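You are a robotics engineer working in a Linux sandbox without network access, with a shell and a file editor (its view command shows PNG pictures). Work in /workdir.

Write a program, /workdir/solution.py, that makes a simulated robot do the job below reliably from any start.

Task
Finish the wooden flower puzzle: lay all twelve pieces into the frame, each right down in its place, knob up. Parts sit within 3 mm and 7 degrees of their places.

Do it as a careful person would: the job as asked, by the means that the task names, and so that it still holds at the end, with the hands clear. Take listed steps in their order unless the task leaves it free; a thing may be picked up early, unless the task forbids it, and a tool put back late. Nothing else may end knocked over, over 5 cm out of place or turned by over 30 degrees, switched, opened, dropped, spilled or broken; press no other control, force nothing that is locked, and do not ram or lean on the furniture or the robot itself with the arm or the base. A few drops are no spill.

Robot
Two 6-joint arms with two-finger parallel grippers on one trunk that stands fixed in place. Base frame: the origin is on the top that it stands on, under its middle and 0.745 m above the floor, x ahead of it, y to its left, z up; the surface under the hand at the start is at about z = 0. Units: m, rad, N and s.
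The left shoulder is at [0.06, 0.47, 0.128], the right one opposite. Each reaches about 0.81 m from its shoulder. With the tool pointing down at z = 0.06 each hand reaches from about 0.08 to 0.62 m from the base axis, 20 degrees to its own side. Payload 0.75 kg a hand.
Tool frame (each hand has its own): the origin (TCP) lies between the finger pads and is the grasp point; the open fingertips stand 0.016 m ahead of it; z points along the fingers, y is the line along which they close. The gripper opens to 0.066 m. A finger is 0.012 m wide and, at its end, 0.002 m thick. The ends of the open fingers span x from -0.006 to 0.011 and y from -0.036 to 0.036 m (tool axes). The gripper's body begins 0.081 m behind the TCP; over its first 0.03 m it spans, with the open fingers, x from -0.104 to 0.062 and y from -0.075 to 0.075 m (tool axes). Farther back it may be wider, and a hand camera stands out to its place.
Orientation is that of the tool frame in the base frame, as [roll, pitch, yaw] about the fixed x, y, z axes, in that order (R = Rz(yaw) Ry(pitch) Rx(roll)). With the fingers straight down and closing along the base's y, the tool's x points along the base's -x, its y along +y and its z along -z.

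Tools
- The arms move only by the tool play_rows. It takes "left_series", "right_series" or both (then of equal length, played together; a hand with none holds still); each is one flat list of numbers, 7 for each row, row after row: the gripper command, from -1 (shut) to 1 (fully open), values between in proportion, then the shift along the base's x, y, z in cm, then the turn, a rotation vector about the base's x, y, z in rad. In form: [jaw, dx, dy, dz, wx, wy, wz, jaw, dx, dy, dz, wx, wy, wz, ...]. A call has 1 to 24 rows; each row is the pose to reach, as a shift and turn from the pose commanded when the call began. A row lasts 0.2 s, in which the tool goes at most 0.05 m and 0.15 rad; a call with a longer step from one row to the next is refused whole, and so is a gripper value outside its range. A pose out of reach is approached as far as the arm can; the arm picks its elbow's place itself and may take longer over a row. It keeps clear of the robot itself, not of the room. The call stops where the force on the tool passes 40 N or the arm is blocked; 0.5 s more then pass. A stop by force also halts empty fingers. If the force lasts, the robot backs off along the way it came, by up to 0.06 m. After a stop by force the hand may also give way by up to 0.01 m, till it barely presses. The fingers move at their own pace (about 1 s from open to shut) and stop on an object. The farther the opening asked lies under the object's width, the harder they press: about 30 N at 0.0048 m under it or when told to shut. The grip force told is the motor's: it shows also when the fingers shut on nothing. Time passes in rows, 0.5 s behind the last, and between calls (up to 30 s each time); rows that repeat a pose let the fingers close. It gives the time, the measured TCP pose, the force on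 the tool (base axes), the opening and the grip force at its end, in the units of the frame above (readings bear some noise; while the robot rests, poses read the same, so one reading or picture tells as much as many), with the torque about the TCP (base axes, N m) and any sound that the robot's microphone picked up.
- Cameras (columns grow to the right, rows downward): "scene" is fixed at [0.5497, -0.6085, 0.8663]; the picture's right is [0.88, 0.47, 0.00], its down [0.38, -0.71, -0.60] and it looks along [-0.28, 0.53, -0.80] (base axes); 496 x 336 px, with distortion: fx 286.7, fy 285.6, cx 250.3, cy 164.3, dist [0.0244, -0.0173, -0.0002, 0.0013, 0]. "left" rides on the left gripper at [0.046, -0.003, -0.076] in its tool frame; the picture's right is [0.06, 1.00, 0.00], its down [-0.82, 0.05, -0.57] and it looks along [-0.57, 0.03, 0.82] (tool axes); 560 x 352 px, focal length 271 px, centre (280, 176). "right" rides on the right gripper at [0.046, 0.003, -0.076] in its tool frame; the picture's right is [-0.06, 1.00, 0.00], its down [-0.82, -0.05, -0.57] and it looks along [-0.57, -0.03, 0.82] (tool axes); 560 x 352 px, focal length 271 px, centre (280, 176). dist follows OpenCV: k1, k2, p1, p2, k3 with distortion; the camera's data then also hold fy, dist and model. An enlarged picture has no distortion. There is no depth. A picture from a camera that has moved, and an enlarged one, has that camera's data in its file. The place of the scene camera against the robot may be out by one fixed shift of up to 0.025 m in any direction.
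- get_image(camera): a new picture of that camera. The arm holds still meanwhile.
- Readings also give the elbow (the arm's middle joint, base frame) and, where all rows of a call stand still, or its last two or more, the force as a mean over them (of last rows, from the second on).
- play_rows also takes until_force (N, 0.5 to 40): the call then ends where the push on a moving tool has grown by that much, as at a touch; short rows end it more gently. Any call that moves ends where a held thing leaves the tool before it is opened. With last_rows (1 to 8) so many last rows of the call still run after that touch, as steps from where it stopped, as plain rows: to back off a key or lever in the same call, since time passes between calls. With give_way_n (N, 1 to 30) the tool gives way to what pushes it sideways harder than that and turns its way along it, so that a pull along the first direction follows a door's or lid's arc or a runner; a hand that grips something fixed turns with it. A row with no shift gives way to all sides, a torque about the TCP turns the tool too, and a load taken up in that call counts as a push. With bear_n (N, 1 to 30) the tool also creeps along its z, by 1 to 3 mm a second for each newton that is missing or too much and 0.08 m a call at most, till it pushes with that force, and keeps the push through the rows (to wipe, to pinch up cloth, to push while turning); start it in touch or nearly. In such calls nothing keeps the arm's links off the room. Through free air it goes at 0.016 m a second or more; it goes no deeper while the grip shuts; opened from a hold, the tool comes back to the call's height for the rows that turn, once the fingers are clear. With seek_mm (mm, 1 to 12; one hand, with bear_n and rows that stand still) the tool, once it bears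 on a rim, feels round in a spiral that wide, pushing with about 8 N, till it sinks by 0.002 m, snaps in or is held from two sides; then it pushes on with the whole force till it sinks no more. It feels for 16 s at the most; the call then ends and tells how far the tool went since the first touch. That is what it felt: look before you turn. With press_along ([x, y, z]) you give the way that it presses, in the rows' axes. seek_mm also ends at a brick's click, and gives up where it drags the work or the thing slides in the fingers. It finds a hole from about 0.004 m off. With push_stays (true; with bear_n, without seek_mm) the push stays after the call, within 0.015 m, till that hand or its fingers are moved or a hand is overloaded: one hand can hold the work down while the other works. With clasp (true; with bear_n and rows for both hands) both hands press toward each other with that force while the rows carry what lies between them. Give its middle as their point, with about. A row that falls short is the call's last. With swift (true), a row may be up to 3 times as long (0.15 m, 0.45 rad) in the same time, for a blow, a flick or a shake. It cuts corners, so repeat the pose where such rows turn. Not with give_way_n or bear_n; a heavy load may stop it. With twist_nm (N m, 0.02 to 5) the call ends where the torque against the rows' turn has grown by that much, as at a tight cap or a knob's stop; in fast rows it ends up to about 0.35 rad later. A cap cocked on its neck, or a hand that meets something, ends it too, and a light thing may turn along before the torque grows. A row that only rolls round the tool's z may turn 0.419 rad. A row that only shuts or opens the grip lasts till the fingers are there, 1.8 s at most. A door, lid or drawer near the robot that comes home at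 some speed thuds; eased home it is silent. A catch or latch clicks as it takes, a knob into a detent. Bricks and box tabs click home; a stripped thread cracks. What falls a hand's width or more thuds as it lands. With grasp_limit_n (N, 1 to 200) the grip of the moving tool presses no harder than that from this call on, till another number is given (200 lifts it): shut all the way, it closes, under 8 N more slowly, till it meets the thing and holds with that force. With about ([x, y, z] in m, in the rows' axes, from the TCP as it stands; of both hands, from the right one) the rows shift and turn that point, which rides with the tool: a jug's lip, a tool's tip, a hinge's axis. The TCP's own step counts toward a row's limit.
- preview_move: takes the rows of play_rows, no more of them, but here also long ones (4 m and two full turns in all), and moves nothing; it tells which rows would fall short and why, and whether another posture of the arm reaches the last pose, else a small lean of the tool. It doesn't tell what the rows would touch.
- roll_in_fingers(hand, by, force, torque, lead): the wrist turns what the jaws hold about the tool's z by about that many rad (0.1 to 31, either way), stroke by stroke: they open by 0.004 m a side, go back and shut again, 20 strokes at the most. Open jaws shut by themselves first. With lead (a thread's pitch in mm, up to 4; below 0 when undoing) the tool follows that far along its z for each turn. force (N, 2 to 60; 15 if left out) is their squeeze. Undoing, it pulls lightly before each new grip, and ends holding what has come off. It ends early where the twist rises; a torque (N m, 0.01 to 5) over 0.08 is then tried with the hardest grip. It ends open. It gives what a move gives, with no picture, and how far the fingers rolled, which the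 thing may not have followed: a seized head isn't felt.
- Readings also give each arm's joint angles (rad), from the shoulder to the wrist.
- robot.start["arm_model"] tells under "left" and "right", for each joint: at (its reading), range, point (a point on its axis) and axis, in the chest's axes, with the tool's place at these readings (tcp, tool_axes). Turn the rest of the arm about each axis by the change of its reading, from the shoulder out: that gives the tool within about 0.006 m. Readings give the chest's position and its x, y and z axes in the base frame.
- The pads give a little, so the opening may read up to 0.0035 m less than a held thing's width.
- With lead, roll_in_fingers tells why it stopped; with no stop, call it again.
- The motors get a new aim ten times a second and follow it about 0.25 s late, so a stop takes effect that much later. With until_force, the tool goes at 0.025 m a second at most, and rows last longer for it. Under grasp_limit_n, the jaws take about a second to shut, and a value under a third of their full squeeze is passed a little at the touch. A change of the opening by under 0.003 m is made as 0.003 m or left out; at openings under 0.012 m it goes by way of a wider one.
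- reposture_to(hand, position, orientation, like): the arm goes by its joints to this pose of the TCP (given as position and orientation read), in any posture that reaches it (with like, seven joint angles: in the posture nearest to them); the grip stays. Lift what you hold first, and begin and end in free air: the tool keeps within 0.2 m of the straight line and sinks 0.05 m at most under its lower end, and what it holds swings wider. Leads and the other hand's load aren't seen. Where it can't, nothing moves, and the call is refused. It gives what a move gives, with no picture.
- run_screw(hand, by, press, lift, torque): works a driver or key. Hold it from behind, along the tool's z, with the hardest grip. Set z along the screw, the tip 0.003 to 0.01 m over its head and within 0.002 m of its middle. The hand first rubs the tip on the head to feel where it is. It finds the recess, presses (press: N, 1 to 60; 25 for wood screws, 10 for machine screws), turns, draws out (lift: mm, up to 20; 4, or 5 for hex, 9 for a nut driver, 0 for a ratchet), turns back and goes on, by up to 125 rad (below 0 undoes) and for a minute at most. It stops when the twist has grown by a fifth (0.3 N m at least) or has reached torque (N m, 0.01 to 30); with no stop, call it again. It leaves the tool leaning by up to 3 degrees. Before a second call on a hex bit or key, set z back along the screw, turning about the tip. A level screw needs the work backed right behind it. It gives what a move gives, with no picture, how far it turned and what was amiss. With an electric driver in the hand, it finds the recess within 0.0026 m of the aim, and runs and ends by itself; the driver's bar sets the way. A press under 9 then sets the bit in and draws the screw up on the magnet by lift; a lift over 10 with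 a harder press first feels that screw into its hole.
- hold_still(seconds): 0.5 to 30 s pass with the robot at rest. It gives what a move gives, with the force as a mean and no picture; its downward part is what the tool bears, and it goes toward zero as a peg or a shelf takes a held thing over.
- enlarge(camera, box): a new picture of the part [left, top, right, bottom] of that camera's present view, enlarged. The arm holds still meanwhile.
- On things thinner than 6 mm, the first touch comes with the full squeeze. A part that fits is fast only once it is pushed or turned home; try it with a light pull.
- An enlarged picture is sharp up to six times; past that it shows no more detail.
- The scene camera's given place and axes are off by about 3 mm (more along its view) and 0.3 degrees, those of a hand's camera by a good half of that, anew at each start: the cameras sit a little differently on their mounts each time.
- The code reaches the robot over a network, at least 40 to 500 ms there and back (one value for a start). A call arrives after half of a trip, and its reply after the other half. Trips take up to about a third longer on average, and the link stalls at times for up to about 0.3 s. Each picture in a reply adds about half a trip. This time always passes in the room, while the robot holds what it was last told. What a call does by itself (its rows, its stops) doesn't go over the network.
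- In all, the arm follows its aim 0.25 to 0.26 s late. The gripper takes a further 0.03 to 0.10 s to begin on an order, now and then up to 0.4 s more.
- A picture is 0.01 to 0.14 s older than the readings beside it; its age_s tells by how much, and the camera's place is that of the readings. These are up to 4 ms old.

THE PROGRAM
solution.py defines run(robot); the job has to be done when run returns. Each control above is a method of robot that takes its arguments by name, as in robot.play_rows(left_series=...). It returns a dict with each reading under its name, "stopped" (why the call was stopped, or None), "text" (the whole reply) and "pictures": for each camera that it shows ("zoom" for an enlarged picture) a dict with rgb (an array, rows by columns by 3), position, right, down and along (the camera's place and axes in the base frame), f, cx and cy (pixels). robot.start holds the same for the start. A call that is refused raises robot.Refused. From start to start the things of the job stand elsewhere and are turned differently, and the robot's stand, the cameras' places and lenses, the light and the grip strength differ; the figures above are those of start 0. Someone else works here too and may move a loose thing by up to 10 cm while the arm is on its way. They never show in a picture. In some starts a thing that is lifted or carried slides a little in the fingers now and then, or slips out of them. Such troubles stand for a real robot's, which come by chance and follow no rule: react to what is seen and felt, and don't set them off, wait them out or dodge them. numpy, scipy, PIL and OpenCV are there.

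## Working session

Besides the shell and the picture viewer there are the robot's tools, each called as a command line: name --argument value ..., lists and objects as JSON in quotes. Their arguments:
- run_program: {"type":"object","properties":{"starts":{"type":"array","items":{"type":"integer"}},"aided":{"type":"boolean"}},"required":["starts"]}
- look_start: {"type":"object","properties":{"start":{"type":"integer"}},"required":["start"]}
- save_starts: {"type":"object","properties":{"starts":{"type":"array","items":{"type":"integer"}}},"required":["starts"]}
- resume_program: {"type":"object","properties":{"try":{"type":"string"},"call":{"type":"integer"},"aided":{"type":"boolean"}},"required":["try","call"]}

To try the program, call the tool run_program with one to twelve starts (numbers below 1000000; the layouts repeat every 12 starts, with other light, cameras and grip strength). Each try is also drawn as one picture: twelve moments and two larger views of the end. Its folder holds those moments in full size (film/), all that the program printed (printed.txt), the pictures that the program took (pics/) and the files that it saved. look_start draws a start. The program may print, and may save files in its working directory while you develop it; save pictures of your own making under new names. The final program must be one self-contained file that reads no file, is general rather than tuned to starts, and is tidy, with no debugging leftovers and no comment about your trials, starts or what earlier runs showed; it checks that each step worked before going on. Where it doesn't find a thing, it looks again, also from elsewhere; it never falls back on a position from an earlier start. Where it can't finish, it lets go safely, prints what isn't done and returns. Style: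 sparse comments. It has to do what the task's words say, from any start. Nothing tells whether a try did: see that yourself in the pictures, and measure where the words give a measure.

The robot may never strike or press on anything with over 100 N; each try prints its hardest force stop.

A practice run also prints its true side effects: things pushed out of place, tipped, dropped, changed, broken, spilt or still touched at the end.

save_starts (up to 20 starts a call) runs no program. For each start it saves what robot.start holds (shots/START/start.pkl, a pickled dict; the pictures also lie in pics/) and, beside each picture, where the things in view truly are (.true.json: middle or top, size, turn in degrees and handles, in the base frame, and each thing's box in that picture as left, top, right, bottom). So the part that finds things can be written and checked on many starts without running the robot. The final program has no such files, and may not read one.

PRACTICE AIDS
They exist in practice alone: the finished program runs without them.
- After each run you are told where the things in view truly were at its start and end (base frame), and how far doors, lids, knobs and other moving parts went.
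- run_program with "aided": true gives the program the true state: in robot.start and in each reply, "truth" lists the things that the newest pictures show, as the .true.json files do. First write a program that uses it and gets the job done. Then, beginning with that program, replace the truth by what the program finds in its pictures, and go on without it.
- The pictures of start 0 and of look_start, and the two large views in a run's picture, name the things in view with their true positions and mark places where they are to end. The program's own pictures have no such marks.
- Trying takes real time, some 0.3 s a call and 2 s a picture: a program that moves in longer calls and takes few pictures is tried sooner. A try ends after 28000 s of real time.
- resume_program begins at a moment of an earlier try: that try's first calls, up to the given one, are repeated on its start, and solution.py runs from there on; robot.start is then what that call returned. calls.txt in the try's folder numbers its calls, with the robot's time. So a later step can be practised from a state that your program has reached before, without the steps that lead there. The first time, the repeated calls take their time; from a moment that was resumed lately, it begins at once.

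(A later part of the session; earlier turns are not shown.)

View /workdir/pics/sheet.png

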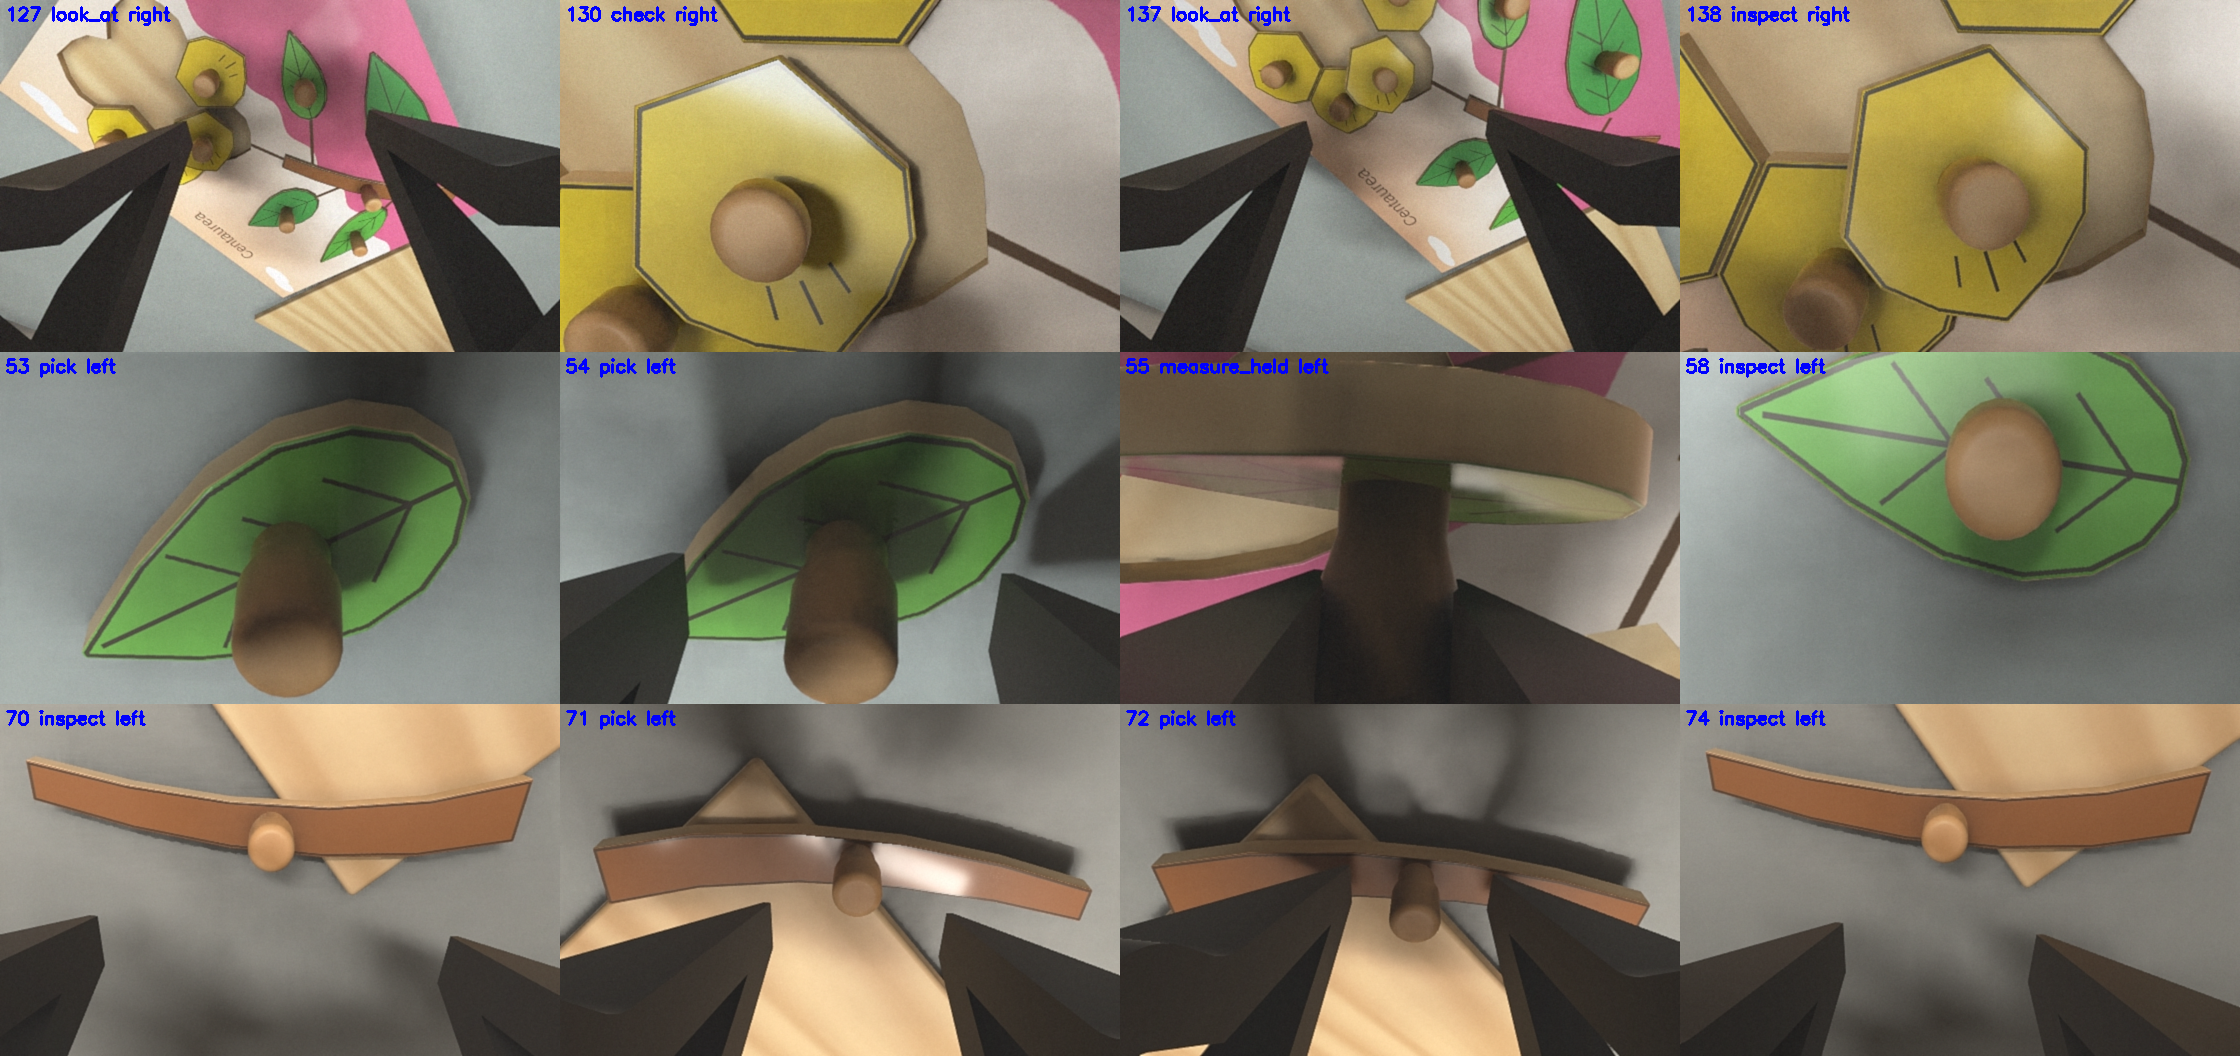

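```bash
cd /workdir && ls && wc -l src/*.py && cat dev/build.sh && cat dev/hooks.py && cat src/a_geometry.py src/b_puzzle.py src/c_vision.py
```

```text
__pycache__
backup
dev
old
pics
runs
shots
solution.py
src
start0
  132 src/a_geometry.py
   91 src/b_puzzle.py
  258 src/c_vision.py
  150 src/d_pieces.py
  229 src/e_arm.py
  206 src/f_scene.py
  128 src/g_plan.py
  510 src/h_job.py
 1704 total
#!/bin/bash
cd /workdir && cat src/[a-h]_*.py dev/hooks.py > solution.py && python -m py_compile solution.py && echo built


import pickle, traceback, sys, time, os
np.set_printoptions(precision=1,suppress=True,linewidth=220)
K=np.array([1,1,1,1e3,1e3,1e3])
LOG=[];NOTES=open('notes.txt','w');JOB=[];CLOCK=[0];TRUTH=[None];LOGF=open('log.pkl','wb');T0=time.time()
def note(*a): print(f'[{len(LOG)} {CLOCK[0]:.0f}s]',*a,file=NOTES,flush=True)
TR=[]
def trace(d,tag):
    if tag is None:
        note('descent',' '.join(TR),'| tilt',d.error[3:5]*1e3);TR.clear();return
    e=d.error;w=getattr(d,'way',d.out);TR.append(f'{tag}({e[:2]@w:.1f} {e[:2]@outward(w):.1f} z{e[2]:.1f} y{e[5]*1e3:.0f} t{-e[3:5]@outward(w)*1e3:.0f} F{d.load if d.free_forces else 0:.0f})')
class Spy:
    def __init__(s,robot): s.robot=robot;s.start=robot.start;s.Refused=robot.Refused;s.n=0
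    def __getattr__(s,name):
        def call(**k):
            r=getattr(s.robot,name)(**k);s.n+=1
            if name in('get_image','enlarge'): TRUTH[0]=r.get('truth')
            return r
        return call
_look=Arm.look
def look(self,box=None):
    v=_look(self,box);j=JOB[0];f=sys._getframe(1)
    while f.f_code.co_name in('go_and_look','<listcomp>'): f=f.f_back
    LOG.append(0)
    pickle.dump(dict(tag=f.f_code.co_name,side=self.side,png=cv2.imencode('.png',v.rgb)[1].tobytes(),f=v.f,cx=v.centre[0]+.5,cy=v.centre[1]+.5,camera=v.camera,mount=self.mount,opening=self.opening,q=self.q.copy(),tool=self.tool,
      frame=j.scene.frame,filled=[s.filled for s in j.scene.slots],held=j.held,load=j.load and j.load.kind.name,loose=[(p.kind.name,p.T,p.trust) for p in j.scene.loose],truth=TRUTH[0],call=self.robot.n,time=CLOCK[0]),LOGF);LOGF.flush()
    return v
Arm.look=look
_read=Arm.read
def read(self,reply):
    CLOCK[0]=reply['time'];_read(self,reply)
    if reply.get('stopped') or 'out of reach' in reply.get('text',''): note('STOP',reply['text'][:700].replace('\n',' '))
    for line in reply.get('text','').split('\n'):
        if 'thud' in line or 'sound' in line.lower(): note('SOUND',line[:200])
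Arm.read=read
_enter=Job.enter
def enter(self,d,aim,turn):
    d.way=(self.scene.frame@aim)[:2,:2]@d.kind.lead;TR.clear()
    TR.append(f'way{np.degrees(np.arctan2(d.way@d.aside,d.way@d.out)):.0f} cam{np.degrees(np.arctan2(-d.arm.tool[:2,0]@d.aside,-d.arm.tool[:2,0]@d.out)):.0f}')
    _enter(self,d,aim,turn)
Job.enter=enter
_step=Job.step
def step(self):
    if CLOCK[0]>CAP: note('CAP');return False
    return _step(self)
Job.step=step
CAP=3200
def run(robot):
    JOB.append(Job(Spy(robot)))
    try: JOB[0].run()
    finally: note('END cpu',round(time.process_time()),'real',round(time.time()-T0),'calls',JOB[0].arms[0].robot.n)
"""Lays the twelve pieces of the wooden flower puzzle into their frame. Lengths are in mm."""
import copy
from contextlib import contextmanager
from functools import cache
from itertools import product

import cv2
import numpy as np
from numpy.lib.stride_tricks import sliding_window_view
from scipy.optimize import least_squares, linear_sum_assignment, minimize
from scipy.spatial.transform import Rotation


class Setback(Exception):
    """A step did not work out."""


@contextmanager
def reported():
    try:
        yield
    except Setback as setback:
        note('SETBACK', setback)
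        print(f'Setback: {setback}')


# ---------------------------------------------------------------- poses and polygons


def pose(shift=(0, 0, 0), turn=(0, 0, 0)):
    T = np.eye(4)
    T[:3, :3] = cv2.Rodrigues(np.array(turn, float))[0]
    T[:3, 3] = shift
    return T


def flat(x, y, yaw, z=0.0):
    return pose((x, y, z), (0, 0, yaw))


def inv(T):
    out = np.eye(4)
    out[:3, :3] = T[:3, :3].T
    out[:3, 3] = -T[:3, :3].T @ T[:3, 3]
    return out


def apply(T, points):
    return np.asarray(points, float) @ T[:3, :3].T + T[:3, 3]


def rotvec(T):
    return Rotation.from_matrix(T[:3, :3]).as_rotvec()


def twist(T):
    return np.r_[T[:3, 3], rotvec(T)]


def difference(A, B):
    """Shift and turn from B to A, in the outer axes."""
    return np.r_[A[:3, 3] - B[:3, 3], rotvec(A @ inv(B))]


def yaw_of(T):
    return np.arctan2(T[1, 0] - T[0, 1], T[0, 0] + T[1, 1])


def tilt_of(T):
    return np.arccos(np.clip(T[2, 2], -1, 1))


def levelled(T, z):
    return flat(T[0, 3], T[1, 3], yaw_of(T), z)


def raised(T, height):
    return pose((0, 0, height)) @ T


def distance(A, B):
    return np.hypot(*(A[:2, 3] - B[:2, 3]))


def wrap(angle, period=2 * np.pi):
    return (angle + period / 2) % period - period / 2


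def unit(v):
    return v / np.maximum(np.linalg.norm(v, axis=-1, keepdims=True), 1e-9)


def lift(points, z=0.0):
    return np.c_[points, np.full(len(points), z)]


def put(T, polygon):
    return apply(T, lift(polygon))[:, :2]


def polar(radius, degrees):
    return np.c_[radius * np.cos(np.radians(degrees)), radius * np.sin(np.radians(degrees))]


def outward(tangent):
    return tangent[..., ::-1] * [1, -1]


def shrunk(polygon, by):
    after = outward(unit(np.roll(polygon, -1, 0) - polygon))
    before = np.roll(after, 1, 0)
    return polygon - by * (before + after) / (1 + (before * after).sum(1, keepdims=True))


def depth_in(polygon, points):
    contour = polygon.astype('f4')
    return np.array([cv2.pointPolygonTest(contour, (float(p[0]), float(p[1])), True) for p in points])


def walk(polygon, step, closed=True, margin=0.8):
    """Points along the sides of a polygon, and their outward normals."""
    points, normals = [], []
    for a, b in zip(polygon, np.roll(polygon, -1, 0) if closed else polygon[1:]):
        length = np.linalg.norm(b - a) - 2 * margin
        if length > 0.3:
            count = max(1, round(length / step))
            for s in margin + (np.arange(count) + 0.5) * length / count:
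                points.append(a + unit(b - a) * s)
                normals.append(outward(unit(b - a)))
    return np.array(points), np.array(normals)


# ---------------------------------------------------------------- the puzzle
# Frame axes: origin in the middle of the top face, x toward the flower.
# Piece axes: origin on the top face under the knob, x toward the tip.

FRAME_HEIGHT, RECESS_DEPTH, SEAT_HEIGHT, BOARD_HEIGHT = 18.0, 5.4, 2.0, 8.0
THICKNESS, CLEARANCE, LINE_INSET, LINE_WIDTH = 7.0, 0.5, 0.72, 0.65
KNOB_HEIGHT, KNOB_NECK, KNOB_RADIUS, KNOB_ROUNDING = 19.7, 8.5, 6.0, 1.6
SOLE = pose((0, 0, -THICKNESS))
PAD, GRIP_HEIGHT = np.array([2.5, 0, 8.0]), 13.0  # where the finger pads take the knob, in tool and in piece axes
FRAME_OUTLINE = np.array([(-140, -105), (140, -105), (140, 105), (-140, 105)], float)
STEMS = [((-3.7, 0), (20, 10.7)), ((-46, -0.3), (-48.8, -17.7)), ((-88.5, -36.7), (-85.5, -45)),
         ((-78.2, -59.7), (-69.8, -68.3)), ((-18.5, -14), (9.5, -31.5))]
CLOUDS = [(-123.5, 90.5, 14, 4.9), (-106.3, 86.3, 17, 5.8), (106.7, 94.8, 11.3, 3.9), (120.7, 90.6, 12.8, 4.4),
          (102.7, -69.5, 29.7, 6.5)]


def colour(*rgb):
    return np.log(np.array(rgb, float) + 20)


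CREAM, PEACH, PINK, CLOUD = colour(235, 226, 212), colour(228, 180, 140), colour(232, 122, 148), colour(238, 234, 224)
FLOOR, WALL, INK, TABLE = colour(215, 185, 130), colour(135, 100, 60), colour(90, 70, 60), colour(150, 152, 147)
LINE, KNOB, AROUND = colour(70, 60, 45), colour(175, 125, 85), colour(160, 140, 110)
PAINT = {'yellow': colour(215, 185, 55), 'orange': colour(225, 135, 70), 'green': colour(90, 160, 80),
         'brown': colour(150, 92, 58)}


def wave(x):
    return -16.8 + 2.9 * np.sin(x * np.pi / 20)


def print_colour(points):
    k = np.clip(points[:, 1:2] / 105, 0, 1)
    return np.where(points[:, 1:2] < wave(points[:, :1]), PINK, CREAM * (1 - k) + PEACH * k)


class Kind:
    """A shape of piece: the dark line printed round its face, other prints, and its places in the frame.
    It goes into its recess sloping down by `dip`, toe first, and then slides home by `stride`."""

    def __init__(self, name, paint, line, places, dip, stride, marks=(), dots=(), symmetry=1):
        self.name, self.paint, self.line, self.places = name, paint, line, places
        self.marks, self.dots, self.symmetry = np.array(marks, float), dots, symmetry
        self.outline = shrunk(line, -LINE_INSET)
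        self.radius = np.linalg.norm(self.outline, axis=1).max()
        self.lead, self.toe = unit(np.array(stride)), (*self.outline[np.argmax(self.outline @ dip)], -THICKNESS)
        self.entry = SOLE @ pose((-stride[0], -stride[1], 0), (-dip[1], dip[0], 0)) @ inv(SOLE)

    def recess(self, place):
        return put(place, shrunk(self.outline, -CLEARANCE))


def seat(x, y, degrees):
    return flat(x, y, np.radians(degrees), SEAT_HEIGHT)


def mirrored(x, y):
    return np.array([(a, -b) for a, b in zip(x, y)] + [(a, b) for a, b in zip(x[::-1], y[::-1]) if b], float)


def leaf(name, place, x, y):
    length = x[-1] - x[0] + 0.95
    veins = [((x[0] + 1, 0), (0.52 * length, 0))]
    veins += [((at * length, 0), ((at + 0.148) * length, side * 0.56 * max(y))) for at in (-0.3, -0.1, 0.1) for side in (-1, 1)]
    return Kind(name, 'green', mirrored(x, y), [place], (4.2 / x[-1], 0), (3.0, 0), marks=veins)


FLOWER = seat(72.08, 36.04, 22.0)
PETAL = Kind('petal', 'yellow', mirrored([-17.9, 0.4, 9.6, 16.31, 22.01], [9.93, 20.53, 17.63, 10.6, 0]),
             [FLOWER @ flat(0, 0, k * np.pi / 3) @ pose((37.2, 0, 0)) for k in range(6)], (0.16, 0), (1.8, 0),
             marks=[((8.9, 4.9), (13.95, 5.9)), ((10.0, 0), (16.9, 0)), ((8.9, -4.9), (13.95, -5.9))])
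MIDDLE = Kind('middle', 'orange', polar(19.92, np.arange(30, 390, 60)), [FLOWER], (0.17, 0), (2.0, 0),
              dots=polar(12.35, np.arange(0, 360, 30)), symmetry=6)
STALK = Kind('stalk', 'brown', np.array([
    (39.12, 1.25), (11.76, 4.98), (-15.92, 6.13), (-43.2, 4.18), (-69.59, -1.23), (-69.61, -16.35), (-43.5, -9.72),
    (-15.68, -6.38), (11.58, -6.28), (39.7, -8.81), (65.17, -13.12), (65.18, -4.51)]),
    [seat(-60.78, -33.84, 38.95)], (-0.045, -0.12), (-1.6, -1.2))
LEAVES = [leaf('large leaf', seat(-29.03, -73.04, -8.0), [-35.99, -30.92, -21.61, -7.8, 8.4, 27.94, 50.27],
               [3.57, 10.57, 16.24, 18.99, 17.48, 11.1, 0.46]),
          leaf('long leaf', seat(-98.9, -4.14, 108.0), [-32.79, -28.3, -19.68, -7.13, 7.86, 25.51, 45.76],
               [2.62, 7.64, 12.06, 14.05, 12.85, 8.16, 0.15]),
          leaf('broad leaf', seat(-41.92, 26.02, 80.0), [-25.1, -21.56, -15.18, -5.45, 5.9, 19.65, 35.11],
               [3.52, 9.78, 14.94, 17.48, 16.08, 10.07, 0.42]),
          leaf('small leaf', seat(29.97, -40.0, -20.0), [-20.87, -18.05, -12.59, -4.63, 4.82, 16.23, 29.4],
               [2.35, 6.6, 10.22, 11.97, 11.01, 6.91, 0.05])]
KINDS = LEAVES + [STALK, PETAL, MIDDLE]
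LOBE = shrunk(PETAL.outline, -CLEARANCE / 2)[1:7]
RECESSES = [k.recess(k.places[0]) for k in LEAVES + [STALK]]
RECESSES.append(shrunk(np.vstack([put(T, LOBE) for T in PETAL.places]), -CLEARANCE / 2))


# ---------------------------------------------------------------- fitting edge models to pictures


class Edges:
    """Edge samples. Going along its normal, each has a colour step at `first` and another at `second`.
    The second step of a wall shows only when the wall faces the camera. A `plain` one has even paint before it,
    and its second step counts only while the two blur into one."""

    FIELDS = ('first', 'second', 'normal', 'tangent', 'before', 'between', 'after', 'wall', 'plain', 'weight')

    def __init__(self, first, second, normal, before, between, after, wall=False, plain=False, weight=1.0, tangent=None):
        count = len(first)
        self.first, self.second = first, second
        self.normal = normal if normal.shape[1] == 3 else lift(normal)
        self.tangent = np.cross((0, 0, 1), self.normal) if tangent is None else np.broadcast_to(tangent, (count, 3))
        self.before, self.between, self.after = (np.broadcast_to(c, (count, 3)) for c in (before, between, after))
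        self.wall, self.plain, self.weight = (np.broadcast_to(v, count) for v in (wall, plain, weight))

    @staticmethod
    def join(parts):
        return Edges(**{name: np.concatenate([getattr(p, name) for p in parts]) for name in Edges.FIELDS})

    def only(self, keep):
        return Edges(**{name: getattr(self, name)[keep] for name in Edges.FIELDS})

    def moved(self, T):
        out = self.only(slice(None))
        out.first, out.second = apply(T, self.first), apply(T, self.second)
        out.normal, out.tangent = self.normal @ T[:3, :3].T, self.tangent @ T[:3, :3].T
        return out


def stroke(points, normals, width, ground, ink):
    return Edges(lift(points - width / 2 * normals), lift(points + width / 2 * normals), normals, ground, ink, ground)


def frame_edges():
    points, normals = walk(FRAME_OUTLINE, 5)
    parts = [Edges(lift(points), lift(points, -FRAME_HEIGHT), normals, print_colour(points), WALL, TABLE, True, weight=0.0)]
    for recess in RECESSES:
        points, normals = walk(recess, 3)
        parts.append(Edges(lift(points), lift(points, -RECESS_DEPTH), -normals, print_colour(points), WALL, FLOOR, True))
    x = np.arange(-138, 139, 3.0)
    points, normals = np.c_[x, wave(x)], unit(np.c_[wave(x - 0.5) - wave(x + 0.5), np.ones(len(x))])
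    clear = np.all([depth_in(recess, points) < -3 for recess in RECESSES], 0)
    parts.append(Edges(lift(points), lift(points), normals, PINK, CREAM, CREAM).only(clear))
    for stem in STEMS:
        points, normals = walk(np.array(stem), 3, False, 2)
        parts.append(stroke(points, normals, 2.1, print_colour(points), INK))
    for x, y, a, b in CLOUDS:
        ring = polar(1.0, np.linspace(0, 360, int(1.5 * a), endpoint=False))
        points = ring * (a, b) + (x, y)
        clear = np.all([np.hypot(*((points - c[:2]) / np.add(c[2:], 1.5)).T) > 1 for c in CLOUDS if c[0] != x], 0)
        ground = print_colour(points)
        parts.append(Edges(lift(points), lift(points), unit(ring / (a, b)), CLOUD, ground, ground).only(clear))
    return Edges.join(parts)


FRAME_EDGES = frame_edges()
FINGER_PARTS = [np.array([(8.3, 0, 16.6), (8.3, 2.2, 16.6), (-2.3, 0, 16.6), (19.5, 23, -34), (-28, 5.5, -50), (-28, 70, -50)]),
                np.array([(23, 8, -39), (23, 70, -39), (-28, 70, -50), (-28, 20, -50)])]


class View:
    """A picture, with the camera's pose in the world and the part of it that the fingers leave free."""

    def __init__(self, picture, camera, mount, opening):
        self.rgb, self.f = picture['rgb'], picture['f']
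        self.centre = np.array([picture['cx'], picture['cy']]) - 0.5
        self.camera, self.zoom = camera, picture['f'] / 271
        self.log = np.log(self.rgb.astype('f4') + 20)
        self.blurs = {}
        self.free = cv2.dilate((self.rgb.min(2) < 248).astype('u1'), np.ones((9, 9), 'u1'))
        self.free[[0, 1, -2, -1]] = self.free[:, [0, 1, -2, -1]] = 0
        for part, side in product(FINGER_PARTS, (-1, 1)):
            self.hide(self.free, apply(inv(mount), (part + (0, opening / 2, 0)) * (1, side, 1)), 3.5 * self.zoom)

    def but(self, **changes):
        other = copy.copy(self)
        vars(other).update(changes)
        return other

    def pixels(self, points):
        return self.f * points[..., :2] / np.maximum(points[..., 2:], 3) + self.centre

    def hide(self, mask, points, margin):
        hull = cv2.convexHull(np.clip(self.pixels(points), -2e4, 2e4).round().astype('i4'))
        cv2.fillConvexPoly(mask, hull, 0)
        cv2.polylines(mask, [hull], True, 0, int(2 * margin + 1))

    def blurred(self, sigma):
        if sigma not in self.blurs:
            self.blurs[sigma] = cv2.GaussianBlur(self.log, (0, 0), sigma)
        return self.blurs[sigma]

    def on_plane(self, pixels, z):
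        rays = lift((np.atleast_2d(pixels) - self.centre) / self.f, 1.0) @ self.camera[:3, :3].T
        return self.camera[:3, 3] + rays * (z - self.camera[2, 3]) / np.minimum(rays[:, 2:], -0.05)

    def sees(self, points):
        points = apply(inv(self.camera), points)
        return (points[:, 2] > 20) & (sample(self.free, self.pixels(points)[None], True)[0] > 0)


def sample(image, pixels, nearest=False):
    pixels = np.ascontiguousarray(pixels, 'f4')
    return cv2.remap(image, pixels, None, cv2.INTER_NEAREST if nearest else cv2.INTER_LINEAR, borderMode=cv2.BORDER_REPLICATE)


def responses(view, edges, T, reach, sigma):
    """How well the picture shows each visible edge sample at each offset along its normal. T is in camera axes."""
    X = apply(T, edges.first)
    at = view.pixels(X)
    seen = np.flatnonzero((X[:, 2] > 20) & (sample(view.free, at[None], True)[0] > 0))
    if len(seen) < 6:
        return None
    X, at, R = X[seen], at[seen], T[:3, :3].T
    along = unit(view.pixels(X + 0.1 * edges.tangent[seen] @ R) - at)
    across = outward(along)
    across *= np.sign(((view.pixels(X + 0.1 * edges.normal[seen] @ R) - at) * across).sum(1, keepdims=True))
    gap = ((view.pixels(apply(T, edges.second[seen])) - at) * across).sum(1)
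    hidden = (edges.wall[seen] & (gap <= 0))[:, None]
    gap = np.maximum(gap, 0)
    step1 = np.where(hidden, edges.after[seen], edges.between[seen]) - edges.before[seen]
    step2 = np.where(hidden | (edges.plain[seen] & (gap > 3))[:, None], 0, edges.after[seen] - edges.between[seen])
    step2 = step2 * edges.weight[seen, None]
    spacing = 0.6 * sigma
    count, lead = int(np.ceil(reach / spacing)) + 2, int(2.4 * view.f / X[:, 2].mean() / spacing)
    lead *= bool(lead > 6 and edges.plain.any())
    offsets = np.arange(-count - lead, count + 1) * spacing
    image, aside, slopes = view.blurred(sigma), 1.2 * sigma * along[:, None], []
    for step, shift in ((step1, 0 * gap), (step2, gap)):
        where = at[:, None] + (offsets + shift[:, None])[..., None] * across[:, None]
        profile = np.einsum('ndc,nc->nd', sample(image, where - aside) + sample(image, where + aside), step)
        slopes.append(1.2 * (profile[:, 2:] - profile[:, :-2]))
    response, offsets = (slopes[0] + slopes[1])[:, lead:], offsets[lead + 1:-1]
    if lead:
        response -= edges.plain[seen, None] * sliding_window_view(np.abs(slopes[0][:, :-7]), lead - 6, 1).max(2)
    overlap = np.exp(-0.35 * (gap / sigma) ** 2)
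    size = np.sqrt(np.maximum((step1 ** 2 + step2 ** 2 + 2 * overlap[:, None] * step1 * step2).sum(1), 0.02))
    response *= sample(view.free, at[:, None] + offsets[:, None] * across[:, None], True)
    return seen, X, across, offsets, response / (size * (0.5 * size + 0.05))[:, None]


def nearest_peaks(offsets, response, reach):
    inner = response[:, 1:-1]
    quality = np.tanh(inner) * ((inner > response[:, :-2]) & (inner >= response[:, 2:]))
    best = np.argmax(quality / (1 + (offsets[1:-1] / reach) ** 2), 1)
    rows = np.arange(len(best))
    a, b, c = (response[rows, best + k] for k in range(3))
    between = np.clip(0.5 * (a - c) / np.minimum(a - 2 * b + c, -1e-9), -1, 1)
    return offsets[best + 1] + (offsets[1] - offsets[0]) * between, np.clip(quality[rows, best], 0, 1)


class Fit:
    """A pose, the share of the visible edge samples that agree with it, and their number."""

    def __init__(self, T, score=0.0, count=0):
        self.T, self.score, self.count = T, score, count


def best_of(fits):
    return max(fits, key=lambda f: f.score, default=Fit(None))


def seen_from(edges, T):
    """A model may depend on where the camera is. T is its pose in camera axes."""
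    return edges(inv(T)[:3, 3]) if callable(edges) else edges


def matches(view, edges, T, reach, sigma):
    """For each visible edge sample: how it moves with the pose, how far off its edge is, and how clear that is."""
    T = inv(view.camera) @ T
    model = seen_from(edges, T)
    found = responses(view, model, T, reach, sigma)
    if found is None:
        return np.zeros((0, 6)), [], []
    seen, X, across, offsets, response = found
    pull = np.c_[across, -(across * X[:, :2]).sum(1) / X[:, 2]] * view.f / X[:, 2:] @ T[:3, :3]
    return (np.c_[pull, np.cross(model.first[seen], pull)], *nearest_peaks(offsets, response, reach))


def fit(views, edges, guess, stages, spread, prior=None):
    """Moves a model onto the edges in some pictures. Stages are (reach, blur) in pixels; spread is how far the pose
    may lie from the prior, in the model's own axes."""
    T, prior, stiffness = guess, guess if prior is None else prior, np.diag(1 / np.square(spread))
    for reach, sigma in stages:
        J, offset, quality = map(np.concatenate, zip(*(matches(view, edges, T, reach, sigma) for view in views)))
        if not len(J):
            return Fit(guess)
        home, x = stiffness @ twist(inv(T) @ prior), np.zeros(6)
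        for tolerance in np.geomspace(0.7 * reach, max(0.4, 0.12 * reach), 6):
            weight = (quality / (1 + ((offset - J @ x) / tolerance) ** 2) / (0.5 * sigma)) ** 2
            x = np.linalg.solve(J.T @ (J * weight[:, None]) + stiffness, J.T @ (weight * offset) + home)
        T = T @ pose(x[:3], x[3:])
    agree = quality * np.exp(-((offset - J @ x) / sigma) ** 2)
    return Fit(T, agree.mean(), len(agree))


def narrowing(reach):
    """Stages of a fit that starts this many pixels off."""
    return [(r, max(0.8, round(r / 5, 1))) for r in (reach, 0.7 * reach, 0.5 * reach, 0.35 * reach) if r > 3] + [(3, 0.8), (2, 0.8)]


def slide(view, edges, guesses, reach, sigma):
    """Shifts each guess across the picture to where most of its edges fit; returns these poses, best first."""
    steps = np.arange(-reach, reach + 1e-6, 0.7 * sigma)
    shifts = np.stack(np.meshgrid(steps, steps), -1).reshape(-1, 2)
    out = []
    for guess in guesses:
        T = inv(view.camera) @ guess
        found = responses(view, seen_from(edges, T), T, 1.42 * reach, sigma)
        if found is not None:
            seen, X, across, offsets, response = found
            index = np.rint((across @ shifts.T - offsets[0]) / (offsets[1] - offsets[0])).astype(int)
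            scores = np.take_along_axis(np.clip(np.tanh(response), 0, 1), index, 1).sum(0) / (len(seen) + 10)
            middle = X.mean(0)
            target = middle + np.r_[shifts[scores.argmax()] * middle[2] / view.f, 0]
            out.append((scores.max(), view.camera @ pose(turn=np.cross(unit(middle), unit(target))) @ T))
    return [T for _, T in sorted(out, key=lambda item: -item[0])]


# ---------------------------------------------------------------- finding the frame


def refit_frame(view, edges, guess, reach=36, turn=0.14):
    """Fits the frame with the camera's pose in doubt. The reach is in pixels."""
    about = [view.camera @ pose(turn=(0, 0, a)) @ inv(view.camera) @ guess for a in np.arange(-turn, turn + 1e-6, 0.035)]
    stages = [(16, 2.5), (12, 2.0), (8, 1.5), (5, 1.0), (3, 0.8), (2, 0.8)]
    return best_of(fit([view], edges, T, stages, (50, 50, 50, 0.3, 0.3, 0.3)) for T in slide(view, edges, about, reach, 2.5)[:3])


def find_frame(view, edges):
    """Searches the whole picture for the frame by its pink band."""
    cell, half = 4.0, 45
    x, y = np.meshgrid(np.arange(-100, 800, cell), np.arange(-500, 500, cell))
    ground = np.c_[x.ravel(), y.ravel(), np.full(x.size, FRAME_HEIGHT)]
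    pixels = view.pixels(apply(inv(view.camera), ground)).reshape(*x.shape, 2)
    r, g, b = cv2.split(sample(view.blurred(1.0), pixels))
    pink = np.where((r + b - 2 * g > 0.13) & (b - g > 0.03), 1.0, -1.0).astype('f4') * sample(view.free, pixels, True)
    local = np.stack(np.meshgrid(*[np.arange(-half, half + 1) * cell] * 2), -1).reshape(-1, 2)
    inside = depth_in(FRAME_OUTLINE, local)
    band = (inside > 0) & (local[:, 1] < wave(local[:, 0])) & np.all([depth_in(p, local) < 0 for p in RECESSES], 0)
    template = np.where(band, 1.0, np.where(inside > -12, -0.1, 0)).reshape(2 * half + 1, -1).astype('f4')
    found = []
    for degrees in range(0, 360, 6):
        turned = cv2.warpAffine(template, cv2.getRotationMatrix2D((half, half), -degrees, 1), template.shape)
        scores = cv2.filter2D(pink + 0.6 * np.abs(pink), -1, turned, borderType=cv2.BORDER_CONSTANT)
        k = scores.argmax()
        found.append((scores.max(), flat(*ground[k, :2], np.radians(degrees), FRAME_HEIGHT)))
    found.sort(key=lambda item: -item[0])
    guesses = []
    for score, T in found:
        if score > max(60, 0.7 * found[0][0]) and all(abs(wrap(yaw_of(T) - yaw_of(G))) > 0.3 for G in guesses):
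            guesses.append(T)
    return best_of(refit_frame(view, edges, T, 24 * view.zoom) for T in guesses[:4])
```

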